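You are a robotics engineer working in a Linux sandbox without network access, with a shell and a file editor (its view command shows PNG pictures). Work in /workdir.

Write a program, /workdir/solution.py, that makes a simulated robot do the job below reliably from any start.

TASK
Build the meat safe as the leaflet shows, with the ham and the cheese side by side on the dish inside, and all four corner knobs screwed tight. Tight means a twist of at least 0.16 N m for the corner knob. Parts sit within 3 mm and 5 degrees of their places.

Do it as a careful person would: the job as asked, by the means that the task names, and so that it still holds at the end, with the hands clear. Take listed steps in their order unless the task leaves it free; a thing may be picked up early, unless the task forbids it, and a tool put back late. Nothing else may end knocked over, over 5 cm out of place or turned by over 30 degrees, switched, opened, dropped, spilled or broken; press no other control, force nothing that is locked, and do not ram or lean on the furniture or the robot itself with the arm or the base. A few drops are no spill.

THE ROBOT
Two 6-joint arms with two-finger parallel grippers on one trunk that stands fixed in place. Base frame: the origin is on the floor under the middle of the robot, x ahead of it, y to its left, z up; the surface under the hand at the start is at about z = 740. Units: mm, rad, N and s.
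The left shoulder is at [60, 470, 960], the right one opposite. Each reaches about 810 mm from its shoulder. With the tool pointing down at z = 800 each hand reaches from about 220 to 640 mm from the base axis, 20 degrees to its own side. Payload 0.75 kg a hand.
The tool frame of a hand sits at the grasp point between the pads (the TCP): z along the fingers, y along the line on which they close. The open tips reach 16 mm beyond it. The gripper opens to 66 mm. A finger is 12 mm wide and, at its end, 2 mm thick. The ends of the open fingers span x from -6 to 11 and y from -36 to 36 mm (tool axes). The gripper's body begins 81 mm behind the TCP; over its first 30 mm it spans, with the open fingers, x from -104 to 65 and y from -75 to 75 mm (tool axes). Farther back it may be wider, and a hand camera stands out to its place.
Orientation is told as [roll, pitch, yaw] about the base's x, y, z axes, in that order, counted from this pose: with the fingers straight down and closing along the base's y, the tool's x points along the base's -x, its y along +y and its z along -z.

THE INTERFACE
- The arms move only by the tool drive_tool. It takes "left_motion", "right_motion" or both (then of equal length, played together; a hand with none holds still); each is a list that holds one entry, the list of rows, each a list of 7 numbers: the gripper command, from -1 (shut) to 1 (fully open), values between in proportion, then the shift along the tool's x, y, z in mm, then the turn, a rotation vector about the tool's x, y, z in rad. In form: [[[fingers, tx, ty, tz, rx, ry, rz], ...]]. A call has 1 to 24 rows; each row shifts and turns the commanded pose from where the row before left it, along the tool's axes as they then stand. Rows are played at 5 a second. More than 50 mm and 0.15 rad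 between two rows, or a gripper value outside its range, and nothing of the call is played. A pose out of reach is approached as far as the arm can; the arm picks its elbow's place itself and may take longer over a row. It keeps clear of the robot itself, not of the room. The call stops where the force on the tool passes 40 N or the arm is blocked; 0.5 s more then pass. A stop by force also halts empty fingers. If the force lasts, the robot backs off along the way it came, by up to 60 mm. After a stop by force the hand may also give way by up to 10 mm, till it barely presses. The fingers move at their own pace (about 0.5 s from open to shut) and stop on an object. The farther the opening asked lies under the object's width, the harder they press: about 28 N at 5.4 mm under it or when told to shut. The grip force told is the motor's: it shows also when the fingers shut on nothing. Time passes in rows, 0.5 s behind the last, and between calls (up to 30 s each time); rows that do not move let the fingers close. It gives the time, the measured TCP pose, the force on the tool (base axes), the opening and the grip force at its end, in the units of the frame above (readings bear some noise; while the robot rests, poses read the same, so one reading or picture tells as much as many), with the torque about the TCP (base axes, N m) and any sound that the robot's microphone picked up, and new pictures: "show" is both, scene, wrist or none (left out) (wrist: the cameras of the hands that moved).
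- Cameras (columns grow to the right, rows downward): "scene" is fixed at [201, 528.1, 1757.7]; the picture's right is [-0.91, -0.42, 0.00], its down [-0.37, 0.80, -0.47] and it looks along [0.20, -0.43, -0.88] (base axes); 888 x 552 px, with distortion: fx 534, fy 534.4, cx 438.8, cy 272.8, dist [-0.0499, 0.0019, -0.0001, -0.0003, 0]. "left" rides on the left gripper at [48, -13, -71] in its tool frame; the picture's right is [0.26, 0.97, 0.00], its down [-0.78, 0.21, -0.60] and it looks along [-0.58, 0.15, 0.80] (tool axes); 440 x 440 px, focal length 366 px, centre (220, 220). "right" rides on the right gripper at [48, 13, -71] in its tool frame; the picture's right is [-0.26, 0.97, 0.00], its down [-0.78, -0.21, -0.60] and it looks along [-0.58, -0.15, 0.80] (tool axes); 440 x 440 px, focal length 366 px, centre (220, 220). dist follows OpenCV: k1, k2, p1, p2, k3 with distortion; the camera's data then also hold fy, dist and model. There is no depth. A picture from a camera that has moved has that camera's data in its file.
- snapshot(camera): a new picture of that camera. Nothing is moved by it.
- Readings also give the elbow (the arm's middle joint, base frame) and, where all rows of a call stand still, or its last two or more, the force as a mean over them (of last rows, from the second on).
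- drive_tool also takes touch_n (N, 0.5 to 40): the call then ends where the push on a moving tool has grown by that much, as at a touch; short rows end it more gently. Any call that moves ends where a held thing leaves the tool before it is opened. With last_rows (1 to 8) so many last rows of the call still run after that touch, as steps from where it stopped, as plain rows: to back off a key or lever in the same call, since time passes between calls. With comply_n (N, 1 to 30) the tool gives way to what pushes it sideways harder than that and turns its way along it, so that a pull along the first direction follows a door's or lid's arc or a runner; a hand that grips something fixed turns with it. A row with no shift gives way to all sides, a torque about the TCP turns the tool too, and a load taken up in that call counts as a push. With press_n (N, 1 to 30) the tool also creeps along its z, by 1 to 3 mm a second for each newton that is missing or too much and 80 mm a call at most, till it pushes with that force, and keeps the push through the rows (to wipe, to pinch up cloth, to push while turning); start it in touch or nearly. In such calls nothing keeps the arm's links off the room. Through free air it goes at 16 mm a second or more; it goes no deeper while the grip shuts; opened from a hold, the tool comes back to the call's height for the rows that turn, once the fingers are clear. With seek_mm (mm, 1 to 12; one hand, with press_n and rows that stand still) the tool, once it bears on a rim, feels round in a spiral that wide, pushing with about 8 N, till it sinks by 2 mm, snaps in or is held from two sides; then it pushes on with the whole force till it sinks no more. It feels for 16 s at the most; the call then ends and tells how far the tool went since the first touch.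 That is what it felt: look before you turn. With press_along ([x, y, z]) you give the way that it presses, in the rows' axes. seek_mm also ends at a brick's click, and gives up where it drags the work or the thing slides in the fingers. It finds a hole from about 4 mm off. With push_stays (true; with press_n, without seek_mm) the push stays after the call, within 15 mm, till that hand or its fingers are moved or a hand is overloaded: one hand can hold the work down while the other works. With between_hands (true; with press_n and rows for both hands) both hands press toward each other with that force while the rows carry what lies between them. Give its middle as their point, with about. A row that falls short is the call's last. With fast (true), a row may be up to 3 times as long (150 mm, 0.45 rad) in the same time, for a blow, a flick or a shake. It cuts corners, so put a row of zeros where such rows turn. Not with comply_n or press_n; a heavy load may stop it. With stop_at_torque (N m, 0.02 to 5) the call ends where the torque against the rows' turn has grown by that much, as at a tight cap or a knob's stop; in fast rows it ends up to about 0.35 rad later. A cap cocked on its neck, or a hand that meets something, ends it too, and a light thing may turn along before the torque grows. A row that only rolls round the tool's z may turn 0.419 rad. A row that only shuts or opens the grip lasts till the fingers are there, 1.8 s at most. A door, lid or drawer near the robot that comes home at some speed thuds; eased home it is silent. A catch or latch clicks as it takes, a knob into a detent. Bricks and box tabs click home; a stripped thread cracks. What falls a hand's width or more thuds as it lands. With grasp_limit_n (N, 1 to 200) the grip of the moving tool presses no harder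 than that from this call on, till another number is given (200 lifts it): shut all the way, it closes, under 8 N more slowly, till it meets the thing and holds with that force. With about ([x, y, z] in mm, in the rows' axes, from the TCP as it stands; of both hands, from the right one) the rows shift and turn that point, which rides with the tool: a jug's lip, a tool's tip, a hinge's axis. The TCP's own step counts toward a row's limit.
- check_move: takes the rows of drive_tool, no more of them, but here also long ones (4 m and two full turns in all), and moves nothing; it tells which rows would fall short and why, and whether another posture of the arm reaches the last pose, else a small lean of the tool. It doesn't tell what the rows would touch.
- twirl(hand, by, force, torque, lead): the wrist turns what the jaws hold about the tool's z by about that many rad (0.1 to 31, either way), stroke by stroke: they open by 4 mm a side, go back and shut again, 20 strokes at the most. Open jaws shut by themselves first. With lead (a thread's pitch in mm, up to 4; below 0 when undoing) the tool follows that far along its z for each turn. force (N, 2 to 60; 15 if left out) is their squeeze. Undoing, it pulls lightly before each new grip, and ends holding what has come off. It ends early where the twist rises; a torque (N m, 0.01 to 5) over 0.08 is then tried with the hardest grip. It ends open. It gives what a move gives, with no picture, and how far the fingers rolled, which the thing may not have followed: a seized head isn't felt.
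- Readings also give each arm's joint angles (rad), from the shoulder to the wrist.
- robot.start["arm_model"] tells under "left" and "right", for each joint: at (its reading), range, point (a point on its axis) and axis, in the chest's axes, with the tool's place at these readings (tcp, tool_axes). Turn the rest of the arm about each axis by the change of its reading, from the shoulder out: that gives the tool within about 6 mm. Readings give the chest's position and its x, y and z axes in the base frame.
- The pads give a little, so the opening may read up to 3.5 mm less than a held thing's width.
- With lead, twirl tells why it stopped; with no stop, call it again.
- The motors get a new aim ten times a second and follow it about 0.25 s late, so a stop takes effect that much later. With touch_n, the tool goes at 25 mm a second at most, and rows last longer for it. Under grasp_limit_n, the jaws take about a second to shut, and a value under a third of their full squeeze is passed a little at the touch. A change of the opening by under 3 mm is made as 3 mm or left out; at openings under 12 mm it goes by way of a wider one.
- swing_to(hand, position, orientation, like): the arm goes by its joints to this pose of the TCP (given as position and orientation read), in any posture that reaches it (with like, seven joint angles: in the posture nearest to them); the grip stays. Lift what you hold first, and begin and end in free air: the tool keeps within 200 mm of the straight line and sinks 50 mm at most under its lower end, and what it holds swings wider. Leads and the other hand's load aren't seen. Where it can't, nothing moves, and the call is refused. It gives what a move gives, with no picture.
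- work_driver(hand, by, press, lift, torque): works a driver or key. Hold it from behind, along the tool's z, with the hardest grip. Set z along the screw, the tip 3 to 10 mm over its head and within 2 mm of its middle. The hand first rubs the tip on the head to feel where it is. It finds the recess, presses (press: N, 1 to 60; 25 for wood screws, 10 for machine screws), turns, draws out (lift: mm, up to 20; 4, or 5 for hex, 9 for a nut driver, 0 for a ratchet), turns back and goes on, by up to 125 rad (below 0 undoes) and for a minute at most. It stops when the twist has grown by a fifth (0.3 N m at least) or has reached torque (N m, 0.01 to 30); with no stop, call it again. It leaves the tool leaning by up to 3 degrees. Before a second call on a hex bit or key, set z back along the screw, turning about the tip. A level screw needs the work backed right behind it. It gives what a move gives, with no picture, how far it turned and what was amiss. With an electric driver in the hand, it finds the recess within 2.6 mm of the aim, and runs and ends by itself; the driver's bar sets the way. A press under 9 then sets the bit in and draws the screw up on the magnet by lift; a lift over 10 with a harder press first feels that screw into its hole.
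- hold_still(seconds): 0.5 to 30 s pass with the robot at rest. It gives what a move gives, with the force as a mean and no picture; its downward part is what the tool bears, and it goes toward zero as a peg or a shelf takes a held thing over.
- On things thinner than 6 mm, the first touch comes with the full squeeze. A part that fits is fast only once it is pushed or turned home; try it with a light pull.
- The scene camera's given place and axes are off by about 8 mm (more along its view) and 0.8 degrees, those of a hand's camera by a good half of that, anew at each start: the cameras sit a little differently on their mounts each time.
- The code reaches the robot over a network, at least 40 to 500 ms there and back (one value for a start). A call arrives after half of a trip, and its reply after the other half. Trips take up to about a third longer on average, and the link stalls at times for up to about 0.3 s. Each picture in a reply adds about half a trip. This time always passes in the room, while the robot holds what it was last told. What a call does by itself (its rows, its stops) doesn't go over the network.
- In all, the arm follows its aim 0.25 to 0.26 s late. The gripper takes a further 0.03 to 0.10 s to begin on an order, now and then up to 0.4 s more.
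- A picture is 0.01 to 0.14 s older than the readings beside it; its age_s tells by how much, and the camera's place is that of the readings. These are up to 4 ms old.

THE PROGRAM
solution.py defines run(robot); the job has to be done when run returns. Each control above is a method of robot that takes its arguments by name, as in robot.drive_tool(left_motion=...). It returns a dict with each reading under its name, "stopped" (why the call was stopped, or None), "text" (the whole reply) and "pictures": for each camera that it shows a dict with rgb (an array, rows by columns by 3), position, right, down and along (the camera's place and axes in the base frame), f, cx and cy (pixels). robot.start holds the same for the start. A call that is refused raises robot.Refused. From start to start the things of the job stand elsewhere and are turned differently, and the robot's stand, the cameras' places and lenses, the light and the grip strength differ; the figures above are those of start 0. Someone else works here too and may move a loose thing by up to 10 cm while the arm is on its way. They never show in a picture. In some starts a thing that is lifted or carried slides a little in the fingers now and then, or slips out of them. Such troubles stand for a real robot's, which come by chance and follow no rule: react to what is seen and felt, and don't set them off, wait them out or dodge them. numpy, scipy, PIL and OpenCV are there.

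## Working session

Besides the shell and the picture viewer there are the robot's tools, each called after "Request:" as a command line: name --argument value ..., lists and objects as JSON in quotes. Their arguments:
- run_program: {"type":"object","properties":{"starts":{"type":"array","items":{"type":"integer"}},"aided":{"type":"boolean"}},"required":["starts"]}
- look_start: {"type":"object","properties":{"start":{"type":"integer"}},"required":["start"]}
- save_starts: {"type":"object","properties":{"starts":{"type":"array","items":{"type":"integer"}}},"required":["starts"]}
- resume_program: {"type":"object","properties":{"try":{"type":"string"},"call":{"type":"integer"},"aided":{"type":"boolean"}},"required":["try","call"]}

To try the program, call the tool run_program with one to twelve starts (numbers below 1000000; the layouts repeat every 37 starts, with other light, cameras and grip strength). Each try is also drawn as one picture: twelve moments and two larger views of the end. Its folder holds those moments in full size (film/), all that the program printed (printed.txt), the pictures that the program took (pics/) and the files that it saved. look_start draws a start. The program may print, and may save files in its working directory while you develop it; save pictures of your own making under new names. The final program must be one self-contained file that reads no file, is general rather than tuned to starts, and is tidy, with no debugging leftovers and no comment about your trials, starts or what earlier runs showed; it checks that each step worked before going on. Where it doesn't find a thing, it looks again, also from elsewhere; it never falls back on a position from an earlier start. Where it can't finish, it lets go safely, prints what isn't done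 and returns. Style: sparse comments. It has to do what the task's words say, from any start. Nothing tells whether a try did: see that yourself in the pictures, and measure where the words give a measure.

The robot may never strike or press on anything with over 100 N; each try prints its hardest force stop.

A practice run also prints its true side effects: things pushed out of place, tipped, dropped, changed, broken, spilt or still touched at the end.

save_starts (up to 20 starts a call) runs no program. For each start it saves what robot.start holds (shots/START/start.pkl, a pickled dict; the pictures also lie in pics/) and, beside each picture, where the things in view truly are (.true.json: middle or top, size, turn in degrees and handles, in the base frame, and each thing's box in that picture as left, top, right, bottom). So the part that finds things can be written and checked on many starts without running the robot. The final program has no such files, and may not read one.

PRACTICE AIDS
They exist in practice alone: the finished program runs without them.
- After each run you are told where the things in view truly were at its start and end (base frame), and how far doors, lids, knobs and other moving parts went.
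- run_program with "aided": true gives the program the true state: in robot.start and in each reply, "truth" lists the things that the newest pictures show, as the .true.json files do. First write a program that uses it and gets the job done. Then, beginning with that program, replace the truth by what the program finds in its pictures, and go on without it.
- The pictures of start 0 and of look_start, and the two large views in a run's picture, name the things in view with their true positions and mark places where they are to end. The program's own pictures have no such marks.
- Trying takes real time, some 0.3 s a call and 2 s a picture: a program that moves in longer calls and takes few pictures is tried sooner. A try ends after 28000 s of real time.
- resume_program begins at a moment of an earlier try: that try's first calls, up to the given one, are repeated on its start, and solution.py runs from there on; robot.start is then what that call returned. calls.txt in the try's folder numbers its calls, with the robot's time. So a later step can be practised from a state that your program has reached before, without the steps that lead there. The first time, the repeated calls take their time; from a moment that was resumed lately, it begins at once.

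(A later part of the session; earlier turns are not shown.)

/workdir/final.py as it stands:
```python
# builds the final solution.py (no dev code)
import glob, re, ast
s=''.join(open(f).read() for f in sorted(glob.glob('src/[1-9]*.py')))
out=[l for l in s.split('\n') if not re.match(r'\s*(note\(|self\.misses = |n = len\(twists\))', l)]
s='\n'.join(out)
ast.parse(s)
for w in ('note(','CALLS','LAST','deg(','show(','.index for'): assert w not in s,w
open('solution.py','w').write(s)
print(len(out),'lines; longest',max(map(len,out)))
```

```bash
cd /workdir; for s in 100 109 111; do echo "=== $s"; sed -n '/CHECKPOINT set_dish/,$p' runs/036_start$s/log.txt | cut -c1-200 | grep -v "^ *File\|^    [a-z~^]" | head -60; done
```

```text
=== 100
CHECKPOINT set_dish call 133 cpu 55
PLAN ham right 6.2 tilt 20 [ 0.  0. 29.] lean  to [-15.   0.   0.] call 133
   refind ham [50] share 0.64 of 53 moved [-0.32 -1.39 -0.04  0.   -0.    0.01]
   refind ham [50, 51] share 0.60 of 53 moved [-0.1   0.26 -0.39  0.   -0.    0.15]
   refind ham [50, 51, 52] share 0.49 of 55 moved [-0.47 -0.14 -1.26  0.   -0.    0.99]
   shut 53.6 miss [-1.1  -1.42  0.06 -0.15 -0.03 -0.27]
TROUBLE the ham was not between the fingers
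   find ham 0 0 [580.  -81.  738.3] yaw -162.5 lean 0.0
   find ham 1 0 [580.  -81.  738.3] yaw -162.5 lean 0.0
   find ham 2 0.79 [580.4 -81.5 738.5] yaw -161.2 lean 0.0
   located ham [580.4 -81.5 738.5] yaw -161.2 lean 0.0
PLAN ham right 6.4 tilt 20 [ 0.  0. 29.] lean  to [-15.   0.   0.] call 153
   refind ham [55] share 0.62 of 52 moved [ 0.   -1.08 -0.7   0.   -0.   -0.01]
   refind ham [55, 56] share 0.49 of 53 moved [-0.02  0.   -0.11  0.   -0.   -0.07]
   refind ham [55, 56, 57] share 0.50 of 54 moved [ 0.02  0.08  0.11  0.   -0.    0.14]
   shut 53.3 miss [-1.15 -2.63 -0.62  0.33 -0.17 -0.37]
TROUBLE the ham was not between the fingers
   find ham 0 0 [580.  -80.6 737.8] yaw -161.1 lean 0.0
   find ham 1 0 [580.  -80.6 737.8] yaw -161.1 lean 0.0
   find ham 2 0.79 [581.8 -79.7 737.9] yaw -159.2 lean 0.0
   located ham [581.8 -79.7 737.9] yaw -159.2 lean 0.0
PLAN ham right 6.6 tilt 20 [ 0.  0. 29.] lean  to [-15.   0.   0.] call 173
   refind ham [60] share 0.62 of 52 moved [ 0.04 -0.41 -0.25  0.   -0.   -0.14]
   refind ham [60, 61] share 0.55 of 53 moved [ 0.08  0.13  0.    0.   -0.    0.02]
   refind ham [60, 61, 62] share 0.53 of 55 moved [ 0.1   0.02  0.38  0.   -0.   -0.15]
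   shut 53.6 miss [ 1.37  3.15  1.4  -0.6   0.06  0.21]
TROUBLE the ham was not between the fingers
   find ham 0 0 [581.5 -79.6 738. ] yaw -159.5 lean 0.0
   find ham 1 0 [581.5 -79.6 738. ] yaw -159.5 lean 0.0
   find ham 2 0.78 [579.5 -80.9 738.2] yaw -158.1 lean 0.0
   located ham [579.5 -80.9 738.2] yaw -158.1 lean 0.0
PLAN ham right 6.5 tilt 20 [ 0.  0. 29.] lean  to [-15.   0.   0.] call 194
   refind ham [65] share 0.60 of 53 moved [-0.03 -1.65  0.09  0.   -0.   -0.65]
   refind ham [65, 66] share 0.49 of 53 moved [ 0.09  0.89  0.38  0.   -0.   -0.19]
   refind ham [65, 66, 67] share 0.56 of 55 moved [ 0.3   0.15  0.09  0.   -0.   -0.05]
   shut 54.8 miss [ 0.57  0.6   0.99 -0.07  0.02  0.31]
TROUBLE the ham was not between the fingers
   find ham 0 0 [579.  -80.4 738.7] yaw -158.9 lean 0.0
   find ham 1 0 [579.  -80.4 738.7] yaw -158.9 lean 0.0
   find ham 2 0.79 [578.8 -81.2 738.9] yaw -158.0 lean 0.0
   located ham [578.8 -81.2 738.9] yaw -158.0 lean 0.0
PLAN ham right 6.4 tilt 20 [ 0.  0. 29.] lean  to [-15.   0.   0.] call 215
   refind ham [70] share 0.49 of 53 moved [-0.13 -0.92 -0.24  0.   -0.   -0.39]
   refind ham [70, 71] share 0.46 of 54 moved [ 0.07  0.08 -0.54  0.   -0.    0.01]
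   refind ham [70, 71, 72] share 0.47 of 55 moved [ 0.13  0.07 -0.14  0.   -0.   -0.46]
   shut 54.0 miss [-2.35 -2.3   0.37  0.52 -0.04 -0.17]
TROUBLE the ham was not between the fingers
   find ham 0 0 [578.4 -80.6 737.9] yaw -158.9 lean 0.0
   find ham 1 0 [578.4 -80.6 737.9] yaw -158.9 lean 0.0
   find ham 2 0.81 [580.2 -79.7 738.1] yaw -156.9 lean 0.0
   located ham [580.2 -79.7 738.1] yaw -156.9 lean 0.0
PLAN ham right 6.6 tilt 20 [ 0.  0. 29.] lean  to [-15.   0.   0.] call 236
   refind ham [75] share 0.56 of 55 moved [-0.52 -1.06 -0.53  0.   -0.   -0.09]
   refind ham [75, 76] share 0.52 of 54 moved [ 0.27  0.09  0.03  0.   -0.   -0.16]
   refind ham [75, 76, 77] share 0.51 of 55 moved [ 0.73  0.12  0.02  0.   -0.    0.32]
   shut 53.6 miss [ 0.5   1.59  1.59 -0.35 -0.15 -0.09]
TROUBLE the ham was not between the fingers
   find ham 0 0 [579.5 -79.1 737.6] yaw -156.9 lean 0.0
   find ham 1 0 [579.5 -79.1 737.6] yaw -156.9 lean 0.0
   find ham 2 0.82 [578.5 -80.7 737.8] yaw -155.9 lean 0.0
=== 109
CHECKPOINT set_dish call 132 cpu 63
PLAN ham right 4.1 tilt 20 [ 0.  0. 29.] lean  to [35.  0.  0.] call 132
   refind ham [50] share 0.80 of 49 moved [ 0.14  1.03  0.38 -0.   -0.   -0.32]
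   refind ham [50, 51] share 0.69 of 51 moved [-0.04 -0.59  0.23 -0.   -0.    0.05]
   refind ham [50, 51, 52] share 0.56 of 52 moved [-0.04  0.14 -0.26 -0.   -0.   -0.09]
   shut 55.8 miss [-1.01  0.29  0.81  0.16 -0.11 -0.14]
TROUBLE the ham was not between the fingers
   find ham 0 0 [ 637.6 -146.5  740.4] yaw -142.5 lean 0.0
   find ham 1 0 [ 637.6 -146.5  740.4] yaw -142.5 lean 0.0
   find ham 2 0.84 [ 637.4 -146.6  740.4] yaw -141.8 lean 0.0
   located ham [ 637.4 -146.6  740.4] yaw -141.8 lean 0.0
PLAN ham right 4.1 tilt 20 [ 0.  0. 29.] lean  to [35.  0.  0.] call 154
   refind ham [55] share 0.67 of 49 moved [ 0.72 -1.64  0.67  0.   -0.   -0.54]
   refind ham [55, 56] share 0.61 of 51 moved [ 0.19  0.26  0.13  0.   -0.   -0.04]
   refind ham [55, 56, 57] share 0.64 of 53 moved [-0.17  1.45 -0.58 -0.   -0.    0.27]
   shut 55.0 miss [-0.03  3.24 -0.43 -0.51 -0.11 -0.07]
TROUBLE the ham was not between the fingers
   find ham 0 0 [ 636.8 -147.1  740.6] yaw -142.1 lean 0.0
   find ham 1 0 [ 636.8 -147.1  740.6] yaw -142.1 lean 0.0
   find ham 2 0.81 [ 640.2 -146.3  740.6] yaw -142.2 lean 0.0
   located ham [ 640.2 -146.3  740.6] yaw -142.2 lean 0.0
PLAN ham right 4.1 tilt 20 [ 0.  0. 29.] lean  to [35.  0.  0.] call 173
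   refind ham [60] share 0.76 of 50 moved [ 0.18 -0.59  0.27  0.   -0.   -0.44]
   refind ham [60, 61] share 0.63 of 49 moved [ 0.37 -0.78  0.09 -0.   -0.   -0.01]
   refind ham [60, 61, 62] share 0.60 of 52 moved [-0.13  0.26 -0.12 -0.   -0.    0.02]
   shut 55.0 miss [-0.72  1.91  0.67 -0.43  0.07 -0.01]
TROUBLE the ham was not between the fingers
   find ham 0 0 [ 639.1 -145.6  740.8] yaw -142.6 lean 0.0
   find ham 1 0 [ 639.1 -145.6  740.8] yaw -142.6 lean 0.0
   find ham 2 0.87 [ 642.1 -144.2  740.8] yaw -141.8 lean 0.0
   located ham [ 642.1 -144.2  740.8] yaw -141.8 lean 0.0
PLAN ham right 4.2 tilt 20 [ 0.  0. 29.] lean  to [35.  0.  0.] call 192
   refind ham [65] share 0.78 of 50 moved [ 0.65 -0.19  0.03  0.   -0.   -0.45]
   refind ham [65, 66] share 0.61 of 51 moved [ 0.27 -0.39  0.14  0.   -0.   -0.07]
   refind ham [65, 66, 67] share 0.60 of 52 moved [-0.14  0.27 -0.29 -0.   -0.    0.04]
   shut 55.8 miss [ 0.18  0.82  0.64 -0.22 -0.14 -0.2 ]
TROUBLE the ham was not between the fingers
   find ham 0 0 [ 641.3 -144.5  740.6] yaw -142.3 lean 0.0
   find ham 1 0 [ 641.3 -144.5  740.6] yaw -142.3 lean 0.0
   find ham 2 0.88 [ 643.5 -144.3  740.6] yaw -142.0 lean 0.0
   located ham [ 643.5 -144.3  740.6] yaw -142.0 lean 0.0
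PLAN ham right 4.2 tilt 20 [ 0.  0. 29.] lean  to [35.  0.  0.] call 211
   refind ham [70] share 0.72 of 50 moved [ 0.56 -0.05  0.14  0.   -0.   -0.51]
   refind ham [70, 71] share 0.65 of 51 moved [ 0.18 -0.66  0.18  0.   -0.    0.08]
   refind ham [70, 71, 72] share 0.56 of 52 moved [-0.09  0.42 -0.47  0.   -0.   -0.05]
   shut 55.5 miss [-0.78  2.22  0.46 -0.47 -0.08 -0.28]
TROUBLE the ham was not between the fingers
   find ham 0 0 [ 642.8 -144.4  740.4] yaw -142.5 lean 0.0
   find ham 1 0 [ 642.8 -144.4  740.4] yaw -142.5 lean 0.0
   find ham 2 0.83 [ 645.4 -142.9  740.4] yaw -141.7 lean 0.0
   located ham [ 645.4 -142.9  740.4] yaw -141.7 lean 0.0
PLAN ham right 4.3 tilt 20 [ 0.  0. 29.] lean  to [35.  0.  0.] call 230
   refind ham [75] share 0.71 of 51 moved [ 0.5   0.25  0.24  0.   -0.   -0.41]
   refind ham [75, 76] share 0.62 of 50 moved [ 0.19 -0.79  0.11 -0.   -0.   -0.05]
   refind ham [75, 76, 77] share 0.58 of 52 moved [-0.05  0.32 -0.28 -0.   -0.    0.02]
   shut 55.8 miss [ 0.58 -0.21  0.11  0.23 -0.24 -0.06]
TROUBLE the ham was not between the fingers
   find ham 0 0 [ 644.8 -143.1  740.5] yaw -142.1 lean 0.0
   find ham 1 0 [ 644.8 -143.1  740.5] yaw -142.1 lean 0.0
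   find ham 2 0.84 [ 644.7 -144.2  740.4] yaw -141.9 lean 0.0
=== 111
CHECKPOINT set_dish call 138 cpu 64
PLAN ham right 7.6 tilt 34 [ 0.  0. 29.] lean  to [-15.   0.   0.] call 138
   refind ham [51] share 0.78 of 46 moved [-1.98 -2.12 -0.25 -0.    0.    0.75]
   refind ham [51, 52] share 0.63 of 49 moved [ 0.08 -0.34 -0.2  -0.    0.    0.22]
   refind ham [51, 52, 53] share 0.71 of 51 moved [-0.05 -0.47  0.05 -0.   -0.   -0.  ]
   shut 55.5 miss [-0.76  0.02  0.39 -0.23  0.15 -0.14]
TROUBLE the ham was not between the fingers
   find ham 0 0 [643.5 -75.2 739.6] yaw -3.1 lean 0.0
   find ham 1 0 [643.5 -75.2 739.6] yaw -3.1 lean 0.0
   find ham 2 0.85 [643.4 -73.  739.5] yaw -6.3 lean 0.0
   located ham [643.4 -73.  739.5] yaw -6.3 lean 0.0
PLAN ham right 7.4 tilt 34 [ 0.  0. 29.] lean  to [-15.   0.   0.] call 160
   refind ham [56] share 0.70 of 47 moved [-2.78 -2.41  0.21 -0.   -0.   -0.09]
   refind ham [56, 57] share 0.65 of 49 moved [-0.29 -0.9   0.2  -0.   -0.   -0.15]
   refind ham [56, 57, 58] share 0.53 of 51 moved [-0.2  -0.22  0.09 -0.   -0.   -0.02]
   shut 54.4 miss [-3.35 -1.95 -0.33  0.17 -0.43 -0.41]
TROUBLE the ham was not between the fingers
   find ham 0 0 [639.7 -76.1 740. ] yaw -6.5 lean 0.0
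   find ham 1 0 [639.7 -76.1 740. ] yaw -6.5 lean 0.0
   find ham 2 0.87 [643.1 -71.8 739.9] yaw -7.4 lean 0.0
   located ham [643.1 -71.8 739.9] yaw -7.4 lean 0.0
PLAN ham right 7.2 tilt 28 [ 0.  0. 29.] lean  to [-15.   0.   0.] call 181
   refind ham [61] share 0.12 of 49 TROUBLE the ham is not where it was
   find ham 0 0 [643.1 -71.8 739.9] yaw -7.4 lean 0.0
   find ham 1 0 [643.1 -71.8 739.9] yaw -7.4 lean 0.0
   find ham 2 0.91 [636.6 -16.9 739.9] yaw -6.8 lean 0.0
   located ham [636.6 -16.9 739.9] yaw -6.8 lean 0.0
PLAN ham right 11.0 tilt 46 [  0. -10.  29.] lean  to [-15.   0.   0.] call 190
   refind ham [64] share 0.73 of 45 moved [-3.46 -2.17 -0.21 -0.   -0.   -1.08]
   refind ham [64, 65] share 0.50 of 50 moved [-0.29  0.33  0.23 -0.   -0.   -0.47]
   refind ham [64, 65, 66] share 0.50 of 54 moved [-0.01  0.13  0.03 -0.   -0.    0.07]
   shut 58.3 miss [-0.01 -0.08  0.37 -0.04  0.13 -0.08]
TROUBLE the ham was not between the fingers
   find ham 0 0 [632.7 -18.2 739.9] yaw -8.3 lean 0.0
   find ham 1 0 [632.7 -18.2 739.9] yaw -8.3 lean 0.0
   find ham 2 0.88 [634.6 -17.2 739.8] yaw -9.2 lean 0.0
   located ham [634.6 -17.2 739.8] yaw -9.2 lean 0.0
PLAN ham right 9.8 tilt 46 [ 0.  0. 29.] lean  to [-15.   0.   0.] call 210
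   refind ham [69] share 0.79 of 42 moved [-2.64 -2.46  0.1  -0.    0.    1.54]
   refind ham [69, 70] share 0.69 of 45 moved [-0.56 -1.59  0.16 -0.    0.   -0.49]
   refind ham [69, 70, 71] share 0.66 of 50 moved [-0.78 -1.52  0.25 -0.    0.   -0.95]
   shut 56.5 miss [-2.99 -0.34 -0.02  0.29 -0.38  0.26]
TROUBLE the ham was not between the fingers
   find ham 0 0 [629.8 -22.1 740.3] yaw -9.1 lean 0.0
   find ham 1 0 [629.8 -22.1 740.3] yaw -9.1 lean 0.0
   find ham 2 0.91 [632.9 -15.3 740.2] yaw -12.5 lean 0.0
   located ham [632.9 -15.3 740.2] yaw -12.5 lean 0.0
PLAN ham right 9.8 tilt 46 [ 0.  0. 29.] lean  to [-15.   0.   0.] call 229
   refind ham [74] share 0.78 of 41 moved [-2.18 -4.03 -0.37 -0.    0.    1.48]
   refind ham [74, 75] share 0.60 of 47 moved [-0.27 -0.87 -0.13 -0.    0.   -0.07]
   refind ham [74, 75, 76] share 0.70 of 50 moved [-0.93 -1.91  0.35 -0.   -0.   -1.16]
   shut 57.4 miss [-0.91 -0.95  0.74  0.29 -0.09  0.23]
TROUBLE the ham was not between the fingers
   find ham 0 0 [628.2 -21.3 740.1] yaw -12.3 lean 0.0
   find ham 1 0 [628.2 -21.3 740.1] yaw -12.3 lean 0.0
   find ham 2 0.94 [632.5 -15.8 740. ] yaw -14.4 lean 0.0
   located ham [632.5 -15.8 740. ] yaw -14.4 lean 0.0
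PLAN ham right 9.1 tilt 40 [  0. -10.  29.] lean  to [-15.   0.   0.] call 247
   refind ham [79] share 0.77 of 47 moved [-2.11 -3.88 -0.14 -0.    0.    1.24]
   refind ham [79, 80] share 0.62 of 50 moved [-0.35 -1.12  0.07 -0.    0.    0.11]
```

```bash
cd /workdir && for s in 101 102; do echo "=== $s"; grep -n "CHECKPOINT\|TROUBLE\|STOP\|PLAN\|FAILED\|located" runs/036_start$s/log.txt | cut -c1-190 | sed -n '1,200p' | awk '/set_cheese/{f=1} f' | head -70; done
```

```text
=== 101
80:CHECKPOINT set_cheese call 240 cpu 60
81:PLAN post left 1.9 tilt 34 [  0.   0. 106.]   to [-97. -72.   0.] call 240
95:CHECKPOINT set_post_2 call 280 cpu 66
96:PLAN post left 0.0 tilt 0 [  0.   0. 106.]   to [ 97. -72.   0.] call 280
110:CHECKPOINT set_post_3 call 317 cpu 73
111:PLAN post left 0.1 tilt 11 [  0.   0. 106.]   to [-97.  72.   0.] call 317
128:CHECKPOINT set_post_1 call 385 cpu 84
129:PLAN post left 0.0 tilt 0 [  0.   0. 106.]   to [97. 72.  0.] call 385
143:CHECKPOINT set_post_0 call 423 cpu 94
144:PLAN panel left 1.3 tilt 20 [-13.   0. 118.]   to [  0. -72.   0.] call 423
158:CHECKPOINT set_panel_3 call 476 cpu 104
159:PLAN panel left 5.8 tilt 46 [-26.   0. 118.]  handover to [-97.   0.   0.] call 476
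177:CHECKPOINT set_panel_2 call 546 cpu 117
178:PLAN panel left 0.0 tilt 0 [  0.   0. 118.]   to [97.  0.  0.] call 546
202:TROUBLE the panel does not go in
203:PLAN panel left 0.0 tilt 1 [ -2.54   0.32 118.79]   to [97.  0.  0.] call 738
222:TROUBLE the panel does not go in
223:PLAN panel left 0.0 tilt 1 [ -2.54   0.32 118.79]   to [97.  0.  0.] call 899
242:TROUBLE the panel does not go in
243:PLAN panel left 0.0 tilt 1 [ -2.54   0.32 118.79]   to [97.  0.  0.] call 1065
262:TROUBLE the panel does not go in
270:FAILED the panel is not to be seen
=== 102
92:CHECKPOINT set_cheese call 264 cpu 81
93:PLAN post left 0.6 tilt 28 [  0.   0. 106.]   to [-97. -72.   0.] call 264
108:CHECKPOINT set_post_2 call 315 cpu 86
109:PLAN post left 0.0 tilt 0 [  0.   0. 106.]   to [ 97. -72.   0.] call 315
124:CHECKPOINT set_post_3 call 365 cpu 93
125:PLAN post left 1.3 tilt 11 [  0.   0. 106.]   to [-97.  72.   0.] call 365
140:CHECKPOINT set_post_1 call 414 cpu 103
141:PLAN post left 0.0 tilt 0 [  0.   0. 106.]   to [97. 72.  0.] call 414
155:CHECKPOINT set_post_0 call 454 cpu 108
156:PLAN panel left 0.5 tilt 20 [ 13.   0. 118.]   to [  0. -72.   0.] call 454
179:TROUBLE the panel does not go in
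180:PLAN panel left 0.2 tilt 20 [ 13.44  -0.33 119.3 ]   to [  0. -72.   0.] call 624
199:TROUBLE the panel does not go in
200:PLAN panel left 0.6 tilt 14 [  6.52  -0.36 119.89]   to [  0. -72.   0.] call 742
205:   try 2 TROUBLE the left arm cannot reach [ 431.   53. 1019.]
206:FAILED the panel is out of reach
217:PLAN panel left 0.0 tilt 5 [  1.59  -0.43 117.11]   to [ -1.55 -24.43   7.35] call 767
266:TROUBLE the panel does not go in
267:PLAN panel left 0.0 tilt 6 [ 20.22   2.5  185.63]   to [ -1.55 -24.43   7.35] call 934
322:TROUBLE the panel does not go in
323:PLAN panel left 0.0 tilt 10 [ 44.29   8.81 256.02]   to [ -1.55 -24.43   7.35] call 1109
378:TROUBLE the panel does not go in
379:PLAN panel left 0.0 tilt 9 [ 79.3   24.42 295.87]   to [ -1.55 -24.43   7.35] call 1268
434:TROUBLE the panel does not go in
435:PLAN panel left 1.0 tilt 8 [103.95  43.61 329.43]   to [ -1.55 -24.43   7.35] call 1431
473:   try 8 TROUBLE the left arm cannot reach [ 549.  509. 1133.]
```

```bash
cd /workdir && for s in 110 103; do echo "=== $s"; grep -n "CHECKPOINT\|TROUBLE\|STOP\|PLAN\|FAILED\|located" runs/036_start$s/log.txt | cut -c1-150 | awk '/set_cheese/{f=1} f' | head -60 | tail -$([ $s = 110 ] && echo 60 || echo 12); done; echo == 107; cat runs/036_start107/log.txt | cut -c1-150 | head -40
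```

```text
=== 110
69:CHECKPOINT set_cheese call 202 cpu 50
70:PLAN post left 3.4 tilt 20 [  0.   0. 106.]   to [-97.  72.   0.] call 202
84:PLAN post right 0.0 tilt 0 [  0.   0. 106.]   to [-97. -72.   0.] call 247
98:CHECKPOINT set_post_2 call 288 cpu 63
99:PLAN post left 0.2 tilt 11 [  0.   0. 106.]   to [ 97. -72.   0.] call 288
113:CHECKPOINT set_post_3 call 327 cpu 67
114:PLAN post left 1.0 tilt 11 [  0.   0. 106.]   to [-97.  72.   0.] call 327
128:CHECKPOINT set_post_1 call 366 cpu 77
129:PLAN post left 0.0 tilt 0 [  0.   0. 106.]   to [97. 72.  0.] call 366
144:CHECKPOINT set_post_0 call 410 cpu 86
145:PLAN panel left 2.7 tilt 34 [-26.   0. 118.]   to [  0. -72.   0.] call 410
159:CHECKPOINT set_panel_3 call 462 cpu 91
160:PLAN panel left 7.0 tilt 46 [-39.   0. 118.]  handover to [-97.   0.   0.] call 462
188:TROUBLE the panel does not go in
189:PLAN panel right 0.0 tilt 19 [  1.14  -0.62 124.36]   to [-97.   0.   0.] call 648
208:TROUBLE the panel does not go in
209:PLAN panel right 0.0 tilt 19 [  1.14  -0.62 124.36]   to [-97.   0.   0.] call 863
228:TROUBLE the panel does not go in
229:PLAN panel right 0.0 tilt 19 [  1.14  -0.62 124.36]   to [-97.   0.   0.] call 1093
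248:TROUBLE the panel does not go in
249:PLAN panel right 0.2 tilt 23 [ -0.92  -0.44 117.31]   to [-97.   0.   0.] call 1307
268:TROUBLE the panel does not go in
269:PLAN panel right 0.8 tilt 27 [ -1.41   0.13 110.25]   to [-97.   0.   0.] call 1513
288:TROUBLE the panel does not go in
289:PLAN panel right 0.8 tilt 27 [ -1.41   0.13 110.25]   to [-97.   0.   0.] call 1709
308:TROUBLE the panel does not go in
309:PLAN panel right 1.1 tilt 30 [  0.79   0.24 106.72]   to [-97.   0.   0.] call 1908
324:TROUBLE the panel does not go in
325:PLAN panel right 0.8 tilt 20 [  1.86   1.74 102.66]   to [-97.   0.   0.] call 2078
344:TROUBLE the panel does not go in
345:PLAN panel right 0.9 tilt 26 [  6.33   2.16 105.44]   to [-97.   0.   0.] call 2285
364:TROUBLE the panel does not go in
365:FAILED the panel is not in its place
376:PLAN panel right 6.2 tilt 29 [  9.37   1.17 101.34]  handover to [ 1.04 24.23  7.48] call 2493
380:TROUBLE the panel was not between the fingers
=== 103
240:PLAN knob right 1.3 tilt 34 [-1.15 -2.77 21.5 ]   to [ 97.  -72.  141.9] call 772
282:CHECKPOINT set_knob_3 call 964 cpu 135
283:PLAN knob right 0.5 tilt 11 [ 1.15 -2.77 21.5 ]   to [-97.  -72.  141.9] call 964
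307:CHECKPOINT set_knob_2 call 1079 cpu 141
308:PLAN knob right 0.5 tilt 11 [-2.77 -1.15 21.5 ]   to [ 97.   72.  141.9] call 1079
343:CHECKPOINT set_knob_0 call 1244 cpu 149
344:PLAN knob right 0.3 tilt 0 [-2.12 -2.12 21.5 ]   to [-97.   72.  141.9] call 1244
368:CHECKPOINT set_knob_1 call 1365 cpu 154
369:PLAN lid right 0.8 tilt 28 [ 0.   0.  28.5]   to [  0.   0. 136.] call 1365
370:   refind lid [316] share 0.00 of 69 TROUBLE the lid is not where it was
374:   located lid [ 820.7 -473.4  746.2] yaw 22.0 lean 0.0
375:FAILED the lid is out of reach
== 107
   find top frame 0 0 [  0.   0. 752.] yaw 0.0 lean 0.0
   find top frame 1 0 [  0.   0. 752.] yaw 0.0 lean 0.0
   find top frame 2 0.99 [ 364.2 -311.   752. ] yaw 87.9 lean 0.0
   find knob 0 0 [  0.   0. 740.] yaw 0.0 lean 0.0
   find knob 1 0 [  0.   0. 740.] yaw 0.0 lean 0.0
   find knob 2 0.9 [ 362.1 -601.2  740. ] yaw -5.0 lean 0.0
   find knob 2 0.86 [ 427.2 -487.9  740. ] yaw 14.0 lean 0.0
   find knob 2 0.78 [ 457.6 -567.8  740. ] yaw 7.8 lean 0.0
   find knob 2 0.71 [ 600.7 -503.   740. ] yaw 12.8 lean 0.0
   find lid 0 0 [  0.   0. 746.] yaw 0.0 lean 0.0
   find lid 1 0 [  0.   0. 746.] yaw 0.0 lean 0.0
   find lid 2 0.0 [  0.   0. 746.] yaw 0.0 lean 0.0
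   find lid 3 0.0 [  0.   0. 746.] yaw 0.0 lean 0.0
   find lid 4 0.0 [  0.   0. 746.] yaw 0.0 lean 0.0
   find lid 5 0.0 [  0.   0. 746.] yaw 0.0 lean 0.0
   find lid 6 0.0 [  0.   0. 746.] yaw 0.0 lean 0.0
FAILED the lid is not to be seen
Traceback (most recent call last):
  File "solution.py", line 1988, in steps
    getattr(job, step[0])(*step[1:])
    ~~~~~~~~~~~~~~~~~~~~~^^^^^^^^^^^
  File "solution.py", line 1189, in survey
    self.find([self.lid], near(280, -410), 190, turns(180, 6), 8, 380)
    ~~~~~~~~~^^^^^^^^^^^^^^^^^^^^^^^^^^^^^^^^^^^^^^^^^^^^^^^^^^^^^^^^^
  File "solution.py", line 1170, in find
    raise Failed(f"the {things[0].name} is not to be seen")
<run_path>.Failed: the lid is not to be seen
```

```bash
cd /workdir && sed -n 158,202p runs/036_start101/log.txt | cut -c1-260; echo; sed -n 141,206p runs/036_start102/log.txt | cut -c1-260
```

```text
CHECKPOINT set_panel_3 call 476 cpu 104
PLAN panel left 5.8 tilt 46 [-26.   0. 118.]  handover to [-97.   0.   0.] call 476
   refind panel [139] share 0.77 of 52 moved [-0.04  1.19  0.91  0.    0.   -0.14]
   refind panel [139, 140] share 0.78 of 55 moved [-0.26  0.08  0.48  0.    0.    0.03]
   refind panel [139, 140, 141] share 0.79 of 57 moved [ 0.72  0.06 -0.7   0.    0.   -0.08]
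   shut 4.8 miss [-0.38 -0.08  0.43  0.05  0.08 -0.01]
   study panel [142] share 0.33 of 3 moved [ 0. -0. -0. -0. -0. -0.]
   study panel [143, 144] share 0.85 of 39 moved [-0.86  0.62 -1.42 -0.47  0.25  0.25]
   study panel [143, 144, 145] share 0.83 of 76 moved [-0.16 -0.23 -1.56  0.48  0.96 -0.71]
   shut 4.8 miss [-0.26 -0.81  1.    0.15 -0.16  0.07]
   study panel [146, 147] share 0.76 of 42 moved [ 2.51  0.45  3.66  0.2  -2.94  0.08]
   study panel [148, 149, 150] share 0.77 of 190 moved [-7.12  0.28  6.2   0.24  5.95  0.02] base 128/136 [ 0.37 -0.68 -0.33] post 288/348 [-0.61 -1.32 -0.28] post 382/401 [0.21 0.61 0.95]
   try 0 133:-0.1(1.5) 130:-4.8(1.4) 129:-3.4(1.6) 128:-2.8(1.4) 128:+0.7(1.1) 128:+1.2(0.9) 120:+1.8(0.5) 120:-0.5(0.2) 108:-1.0(0.5) 96:+0.3(0.8) 84:-0.3(1.0) 72:-0.8(0.2) 60:-0.1(0.6) 48:+0.5(0.3) 36:+0.5(0.5) 27:+0.8(0.9) 20:+0.0(0.8) 15:+1.4(0.9) 11:+0.3(
   study panel [151, 152] share 0.77 of 60 moved [ 0.12  0.27  0.07  0.25 -0.05  0.37] base 38/40 [-0.02  1.24  0.04] post 78/88 [-0.05  1.66  0.08] post 170/176 [-0.92 -0.33 -0.96]
   study panel [151, 152] share 0.95 of 56 moved [-0.14  1.27  0.21  0.92 -0.6   0.17] base 38/39 [-0.05 -0.07  0.08] post 79/88 [-0.1 -0.1  0. ] post 169/175 [ 0.24 -0.16 -0.18]
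   sits? across 2.2 up 1.0 turn 1.1
   study panel [153, 154] share 0.86 of 95 moved [ 0.17  0.33 -0.07  0.29  0.    0.21] base 47/49 [ 0.39 -0.52  0.11] post 77/88 [ 0.42 -0.42  0.05] post 226/273 [0.75 0.41 0.31]
   study panel [153, 154] share 0.86 of 94 moved [-1.1   0.04 -0.43 -0.31  0.55  0.25] base 46/48 [-0.1  -0.15  0.03] post 76/88 [-0.1  -0.05 -0.04] post 224/257 [ 0.18 -0.16  0.2 ]
   sits? across 1.0 up -0.1 turn 0.4
CHECKPOINT set_panel_2 call 546 cpu 117
PLAN panel left 0.0 tilt 0 [  0.   0. 118.]   to [97.  0.  0.] call 546
   refind panel [155] share 0.67 of 39 moved [-3.63  0.88  0.14 -0.   -0.    0.  ]
   refind panel [155, 156] share 0.71 of 41 moved [-0.68  0.03  0.53  0.   -0.    0.13]
   refind panel [155, 156, 157] share 0.86 of 43 moved [ 0.07  0.09 -0.15 -0.   -0.    0.01]
   shut 4.8 miss [ 0.04  0.09  0.48 -0.03  0.02 -0.04]
   study panel [158] share 0.83 of 10 moved [-0.03  0.41  3.46  0.14 -0.23  0.08]
   study panel [159, 160, 161] share 0.84 of 159 moved [-1.51 -0.68 -1.79  1.51  0.05 -0.23] base 84/88 [ 0.06  0.76 -0.1 ] post 336/378 [-0.48 -0.64 -0.32] post 296/344 [ 0.07 -0.04  1.9 ]
   try 0 133:-0.9(1.5) 130:-0.2(0.7) 129:-0.5(3.0) 128:-0.1(0.8) 120:+3.7(2.3) 120:+4.4(2.1) [ 1.6 -1.5  4.8]
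   try 1 133:-1.6(0.8) 130:+0.0(0.9) 129:-0.6(1.8) 128:-0.2(1.0) 128:-0.8(2.0) 128:+0.6(1.2) 128:+1.1(2.0) 128:-0.7(1.5) 128:+0.7(1.3) 120:+3.1(3.0) 120:+4.1(2.3) [ 0.1 -0.2  9.4]
   study panel [162, 163] share 0.84 of 75 moved [-0.96 -0.   -0.44 -0.55 -0.68  0.63] base 72/77 [0.03 0.4  0.09] post 267/297 [ 0.16 -0.49 -0.07] post 107/145 [ 0.35 -0.23  0.89]
   try 2 133:-1.9(1.2) 130:-0.8(1.2) 129:+0.3(0.7) 120:+3.4(1.0) 120:+0.2(0.4) 108:+4.4(6.9) 96:+5.7(13.0) 84:+7.6(14.3) [ 6.9 -0.3  7.1]
   try 3 133:+0.2(1.2) 130:-1.3(1.3) 129:-1.2(0.6) 120:-0.1(1.4) 108:+2.7(3.0) 96:+4.5(5.9) 84:+4.8(7.9) 72:+4.9(9.9) 60:+5.1(13.0) 48:+5.3(13.8) 36:+4.7(13.6) 27:+3.4(13.0) 21:+2.5(13.8) 15:+3.6(14.5) 11:+5.6(14.9) 7:+6.0(15.3) 3:+5.8(15.5) -1:+6.4(16.4) -2:+
   study panel [164, 165, 166] share 0.15 of 150 moved [ 0. -0. -0.  0.  0. -0.] base 67/99 [ 0.  0. -0.] post 41/201 [ 0. -0. -0.] post 117/341 [-0.  0.  0.]
   try 4 133:+1.4(0.7) 130:-1.5(1.0) 129:-3.5(0.7) 120:+1.0(0.8) 108:+1.5(0.7) 96:-0.2(1.3) 84:+2.4(1.4) 72:+2.5(0.9) 60:+2.7(0.3) 48:+3.5(0.8) 36:+15.9(7.8) [ 4.7 -1.4 17.9]
   try 5 133:-0.4(2.2) 130:-0.5(1.1) 129:-2.2(1.6) 128:-1.3(1.0) 128:-0.8(0.2) 120:+2.6(1.1) 120:-0.2(1.0) 108:+0.6(1.6) 96:+1.0(1.0) 84:+0.7(1.2) 72:+0.5(0.7) 60:+0.7(0.5) 48:+5.8(2.7) 36:+18.0(8.2) [ 3.5  0.2 22.2]
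   study panel [167, 168] share 0.19 of 76 moved [ 0. -0.  0.  0. -0. -0.] base 37/77 [ 0.  0. -0.] post 66/136 [ 0. -0. -0.] post 92/170 [-0.  0.  0.]
   try 6 133:-0.1(1.3) 130:-0.0(0.5) 129:-0.5(0.5) 120:+2.0(0.6) 120:+0.6(0.8) 108:+1.2(1.5) 96:+0.7(1.1) 84:+0.5(0.5) 72:+0.6(0.7) 60:+0.7(0.8) 48:+5.8(2.9) 36:+18.0(7.5) [ 1.9 -1.  21.5]
   try 7 133:+1.2(1.5) 130:-1.7(1.4) 129:-0.8(0.2) 120:+0.5(0.6) 108:+1.2(1.2) 96:+1.5(0.7) 84:+2.0(0.8) 72:+1.9(0.5) 60:+1.5(1.2) 48:+5.3(0.8) 36:+17.6(7.1) [ 2.1 -1.5 20.2]
   study panel [169, 170, 171] share 0.12 of 155 moved [ 0. -0.  0.  0. -0.  0.] base 45/79 [ 0.  0. -0.] post 298/495 [ 0. -0. -0.] post 152/276 [-0.  0.  0.]
   try 8 133:+0.9(0.9) 130:+2.7(1.5) 129:-2.1(1.3) 128:-1.4(1.6) 128:-1.1(1.1) 128:-0.8(0.5) 120:+0.0(1.2) 108:+0.8(0.5) 96:-0.2(0.6) 84:-0.4(0.6) 72:+0.7(0.6) 60:+9.8(3.1) [ 2.6 -1.3 16.2]
   try 9 133:-0.4(0.7) 130:-1.0(1.0) 129:-1.0(1.3) 128:-0.0(0.7) 120:-1.4(1.2) 108:-0.8(1.1) 96:-0.2(2.1) 84:-0.2(0.6) 72:-0.5(1.0) 60:+10.8(4.5) [ 2.4 -0.8 16.9]
   study panel [172, 173] share 0.15 of 93 moved [-0.  0.  0.  0. -0. -0.] base 41/71 [ 0.  0. -0.] post 199/267 [ 0. -0. -0.] post 109/161 [-0.  0.  0.]
   try 10 133:+0.4(1.4) 130:-0.6(0.9) 129:-0.2(1.3) 128:-0.7(1.0) 128:-0.0(0.3) 120:+0.2(0.7) 108:+1.3(1.1) 96:+0.0(0.8) 84:+0.9(1.1) 72:+0.3(0.9) 60:+10.7(3.6) [ 1.7 -1.5 15.8]
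   try 11 133:-0.7(0.6) 130:-1.1(0.3) 129:-0.6(1.2) 128:+0.1(0.8) 120:+2.6(0.4) 120:-2.0(0.6) 108:+2.3(0.8) 96:+0.4(0.9) 84:+0.1(1.6) 72:+0.2(0.7) 60:+11.4(4.4) [ 2.1 -0.4 17.6]
TROUBLE the panel does not go in

PLAN post left 0.0 tilt 0 [  0.   0. 106.]   to [97. 72.  0.] call 414
   refind post [126] share 0.90 of 114 moved [-1.2   0.67  0.79 -0.    0.    0.36]
   refind post [126, 127] share 0.78 of 112 moved [ 0.01  0.04  0.24 -0.    0.   -0.11]
   refind post [126, 127, 128] share 0.80 of 109 moved [-0.06 -0.06  0.03 -0.    0.   -0.1 ]
   shut 25.1 miss [ 1.12 -0.36  0.68  0.1   0.01  0.14]
   study post [129] share 0.79 of 80 moved [-0.07  0.05 -0.01 -0.22  0.05 -0.5 ]
   study post [130, 131, 132] share 0.82 of 451 moved [ 0.33 -0.11 -0.2   0.11 -0.04  0.1 ] base 143/181 [-0.31  0.29 -0.03]
   try 0 23:+1.3(1.9) 20:+0.7(1.3) 19:-0.2(1.2) 18:+0.4(0.7) 10:-0.1(0.6) 6:-0.1(0.5) 2:+0.6(0.7) -2:+2.1(0.6) [1.2 1.5 7.9]
   study post [133, 134] share 0.77 of 257 moved [0.64 0.15 0.21 0.01 0.18 0.43] base 69/93 [-0.14 -0.18 -0.04]
   study post [133, 134] share 0.78 of 259 moved [ 0.1   0.11 -0.19 -0.    0.2   0.4 ] base 70/94 [-0.12 -0.1  -0.01]
   sits? across 0.5 up 0.2 turn 0.5
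   study post [135, 136] share 0.75 of 319 moved [ 0.33  0.01  0.17 -0.11  0.05  0.3 ] base 122/147 [ 0.16 -0.01  0.01]
   study post [135, 136] share 0.73 of 319 moved [-0.1   0.1   0.45 -0.13 -0.17 -0.02] base 122/147 [-0.04  0.05  0.01]
   sits? across 0.4 up 0.2 turn 0.3
CHECKPOINT set_post_0 call 454 cpu 108
PLAN panel left 0.5 tilt 20 [ 13.   0. 118.]   to [  0. -72.   0.] call 454
   refind panel [137] share 0.85 of 47 moved [-2.46 -0.45 -0.13  0.   -0.   -0.39]
   refind panel [137, 138] share 0.83 of 53 moved [-0.06 -0.05 -0.01 -0.   -0.    0.13]
   refind panel [137, 138, 139] share 0.92 of 63 moved [ 0.98  0.07 -0.51 -0.   -0.    0.06]
   shut 4.8 miss [-0.98 -0.61 -0.45  0.18 -0.38  0.06]
   study panel [140] share 0.93 of 15 moved [ 0.61 -0.01  1.52  0.16  1.12 -0.17]
   study panel [141, 142, 143] share 0.71 of 207 moved [-0.69  0.33 -0.92 -0.25 -1.27  0.04] base 79/90 [ 0.03 -0.14  0.07] post 303/369 [-0.11 -0.54  0.2 ] post 254/365 [ 0.18 -0.02  0.12]
   try 0 133:+5.4(4.4) 130:+2.9(4.2) 129:+3.9(2.4) 128:+3.6(3.8)    try 1 133:+1.6(2.0) 130:+2.0(2.5) 129:+1.7(2.8) 128:+1.8(2.4) 128:+1.4(2.2) 128:+0.6(1.3) 128:+2.9(2.0) 128:+0.0(2.3) 128:-0.1(1.9) 128:-0.2(1.6) 120:+2.0(1.0) 120:-0.0(0.4) 108:+2.7(3.3) 96:-
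   study panel [144, 145] share 0.37 of 32 moved [-0. -0.  0.  0.  0.  0.] base 63/74 [0. 0. 0.] post 68/153 [-0. -0. -0.] post 137/254 [-0. -0.  0.]
   try 2 133:-3.4(2.9) 130:-0.7(1.5) 129:-0.3(2.6) 128:-0.5(0.7) 120:+2.6(0.6) 120:+2.2(0.8) 108:+1.8(1.2) 96:+5.7(3.1) 84:+15.5(7.0) [ 0.4  2.4 14.3]
   try 3 133:-0.9(2.2) 130:-1.6(1.5) 129:-1.4(1.6) 128:+5.5(1.0) 128:-2.2(0.9) 120:-3.6(1.0) 108:-1.5(1.5) 96:+4.7(2.0) 84:+14.9(10.2) [-0.4 -0.9 13.6]
   study panel [146, 147, 148] share 0.21 of 222 moved [ 0. -0.  0. -0. -0. -0.] base 80/89 [0. 0. 0.] post 385/476 [-0. -0. -0.] post 305/444 [-0. -0.  0.]
   try 4 133:-1.2(2.3) 130:-4.5(1.1) 129:+3.0(0.9) 128:+1.0(0.5) 120:+0.5(0.2) 108:+0.4(1.0) 96:+4.9(3.1) 84:+15.2(9.8) [ 0.  -0.1 13.2]
   try 5 133:-0.9(2.6) 130:-2.7(2.6) 129:-2.0(1.8) 128:+1.1(2.9) 128:+0.1(1.3) 128:+3.1(1.7) 128:-3.2(0.6) 120:+0.4(0.7) 108:+10.9(3.9) [ 4.4 -5.2  3.5]
   study panel [149, 150] share 0.26 of 155 moved [ 0.  0.  0. -0.  0.  0.] base 51/52 [0. 0. 0.] post 190/232 [-0. -0. -0.] post 144/223 [-0. -0.  0.]
   try 6 133:-0.5(1.6) 130:+0.8(1.0) 129:+2.0(0.9) 128:+2.5(1.2) 128:+0.5(0.5) 120:+1.9(1.0) 120:+1.4(0.8) 108:+10.6(5.0) [-0.3  0.9  5.1]
   try 7 133:+0.6(1.8) 130:-5.7(1.0) 129:+1.6(1.7) 128:+0.6(1.6) 128:+1.2(1.6) 128:+0.7(2.2) 128:+0.1(0.6) 120:+0.3(2.9) 108:+1.3(1.6) 96:+4.9(2.4) 84:+15.6(7.5) [ 0.6 -0.6 12.9]
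   study panel [151, 152, 153] share 0.24 of 203 moved [ 0.  0.  0. -0.  0. -0.] base 79/93 [0. 0. 0.] post 301/378 [-0. -0. -0.] post 250/349 [-0. -0.  0.]
   try 8 133:+0.9(0.9) 130:-3.6(1.6) 129:+1.2(1.8) 128:-1.9(1.6) 128:+2.6(1.4) 128:+0.0(0.7) 120:+1.0(1.4) 108:+10.1(5.9) [ 3.9 -2.5  8.1]
   try 9 133:-0.4(1.5) 130:-1.9(0.7) 129:-1.2(1.7) 128:+1.5(0.7) 120:+2.1(0.5) 120:+0.7(1.1) 108:-1.7(1.9) 96:+5.2(4.5) 84:+16.0(8.9) [ 1.2 -0.2 13.2]
   study panel [154, 155] share 0.21 of 143 moved [ 0.  0.  0. -0.  0.  0.] base 25/47 [0. 0. 0.] post 77/238 [-0. -0. -0.] post 166/300 [-0. -0.  0.]
   try 10 133:-0.4(0.6) 130:-3.1(0.7) 129:-0.6(0.6) 120:+1.8(0.8) 120:+2.0(1.6) 108:+4.0(0.3) 96:+5.7(3.2) 84:+15.8(9.0) [ 0.4 -1.1 12.7]
   try 11 133:+0.2(0.3) 130:+0.1(1.5) 129:-1.1(0.4) 120:-0.2(1.0) 108:+10.2(4.3) [ 4.3 -5.   5.1]
TROUBLE the panel does not go in
PLAN panel left 0.2 tilt 20 [ 13.44  -0.33 119.3 ]   to [  0. -72.   0.] call 624
   study panel [156, 157, 158] share 0.23 of 226 moved [ 0.  0.  0. -0.  0.  0.] base 71/96 [0. 0. 0.] post 305/411 [-0. -0. -0.] post 240/408 [-0. -0.  0.]
   try 0 133:+1.9(0.8) 130:+2.9(0.6) 129:+2.5(1.6) 128:+1.2(1.0) 128:-1.5(1.9) 128:+2.1(1.0) 120:+0.6(1.3) 108:+9.3(7.4) [ 3.9 -3.2  8.8]
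   try 1 133:-0.2(1.6) 130:-1.4(0.6) 129:-1.3(2.1) 128:-1.5(0.6) 120:+1.8(0.7) 120:+2.3(0.6) 108:+10.1(8.6) [ 2.8 -2.5  9.5]
   study panel [159, 160] share 0.35 of 126 moved [-0.  0.  0. -0.  0.  0.] base 36/53 [0. 0. 0.] post 129/177 [-0. -0. -0.] post 114/193 [-0. -0.  0.]
   try 2 133:+0.3(1.6) 130:-1.4(0.9) 129:-3.8(0.7) 120:+2.0(1.6) 120:+1.9(0.4) 108:+10.0(7.8) [ 1.7 -1.1  9.6]
   try 3 133:+0.3(1.1) 130:-2.3(1.0) 129:-0.4(1.6) 128:-0.6(0.8) 120:-0.1(1.1) 108:+10.4(3.1) [ 4.7 -3.8  3.5]
   study panel [161, 162, 163] share 0.20 of 199 moved [ 0. -0. -0. -0. -0. -0.] base 62/81 [0. 0. 0.] post 319/422 [-0. -0. -0.] post 271/399 [-0. -0.  0.]
   try 4 133:+0.6(0.6) 130:+2.2(1.6) 129:-1.4(0.9) 128:-1.5(1.4) 128:-0.3(2.4) 128:+3.4(1.3) 128:+1.5(1.1) 120:-0.1(1.6) 108:+9.2(6.7) [ 3.5 -3.6  7.3]
   try 5 133:-0.2(0.6) 130:-0.4(1.2) 129:+1.0(2.0) 128:+1.7(0.4) 120:+0.6(0.6) 108:+9.0(8.5) [ 2.  -2.2 10.4]
   study panel [164, 165] share 0.23 of 111 moved [ 0.  0.  0. -0. -0. -0.] base 21/42 [0. 0. 0.] post 139/189 [-0. -0. -0.] post 127/201 [-0. -0.  0.]
   try 6 133:-0.1(1.1) 130:-2.1(0.6) 129:-1.0(0.7) 120:-0.2(1.1) 108:+10.2(3.4) [ 3.5 -3.6  4.4]
   try 7 133:+0.1(0.8) 130:-1.5(0.6) 129:-0.7(1.0) 128:-0.1(1.8) 128:+0.2(1.0) 120:+2.2(0.5) 120:+1.7(0.3) 108:+11.3(4.6) [ 3.9 -4.1  5.5]
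   study panel [166, 167, 168] share 0.28 of 193 moved [-0.  0.  0. -0.  0.  0.] base 82/92 [0. 0. 0.] post 280/330 [-0. -0. -0.] post 226/348 [-0. -0.  0.]
   try 8 133:+0.5(0.7) 130:-4.4(1.7) 129:+2.3(0.9) 128:+1.1(0.8) 120:+1.1(0.2) 108:+9.9(5.1) [ 3.3 -3.1  6.9]
   try 9 133:-0.2(2.1) 130:+0.2(0.7) 129:+0.4(0.5) 120:+0.3(1.0) 108:+10.0(4.4) [ 3.8 -4.6  4.3]
   study panel [169, 170] share 0.41 of 113 moved [-6.57 -0.19  2.21  0.68 -6.63  1.88] base 52/57 [-1.46 -1.3  -0.97] post 87/104 [-2.45  2.76 -1.45] post 86/154 [-2.58  0.59 -0.65]
   try 10 133:-0.4(2.2) 130:+2.6(1.2) 129:-0.3(1.0) 128:+0.4(1.0) 128:+0.4(1.0) 120:+6.7(1.7) 120:+6.5(2.9) [-3.4  3.8  5.7]
   try 11 133:-0.8(0.5) 130:-2.1(0.3) 129:-1.3(0.3) 120:+6.3(1.8) 120:+6.7(4.7) [ 1.9 -1.7  8.3]
TROUBLE the panel does not go in
PLAN panel left 0.6 tilt 14 [  6.52  -0.36 119.89]   to [  0. -72.   0.] call 742
   study panel [171, 172, 173] share 0.30 of 214 moved [ 0.  0.  0. -0.  0. -0.] base 99/108 [ 0. -0.  0.] post 254/304 [ 0.  0. -0.] post 226/368 [0. 0. 0.]
   try 0 133:-0.6(0.8) 130:-0.5(1.2) 129:+0.2(0.8) 120:+6.9(1.3) 120:+6.8(4.5) [ 1.1 -2.4  7.6]
   try 1 133:+0.3(1.1) 130:-0.2(0.5) 129:+0.6(0.6) 120:+6.4(1.7) 120:+6.2(4.7) [ 1.9 -1.5  7.3]
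   study panel [174, 175] share 0.59 of 81 moved [-5.15  0.06 -2.36 -0.16 -8.81 -1.66] base 65/68 [ 0.21 -0.24 -0.17] post 66/72 [-0.55  0.18  0.14] post 105/192 [ 0.2  -0.08 -0.36]
   try 2 TROUBLE the left arm cannot reach [ 431.   53. 1019.]
FAILED the panel is out of reach
```

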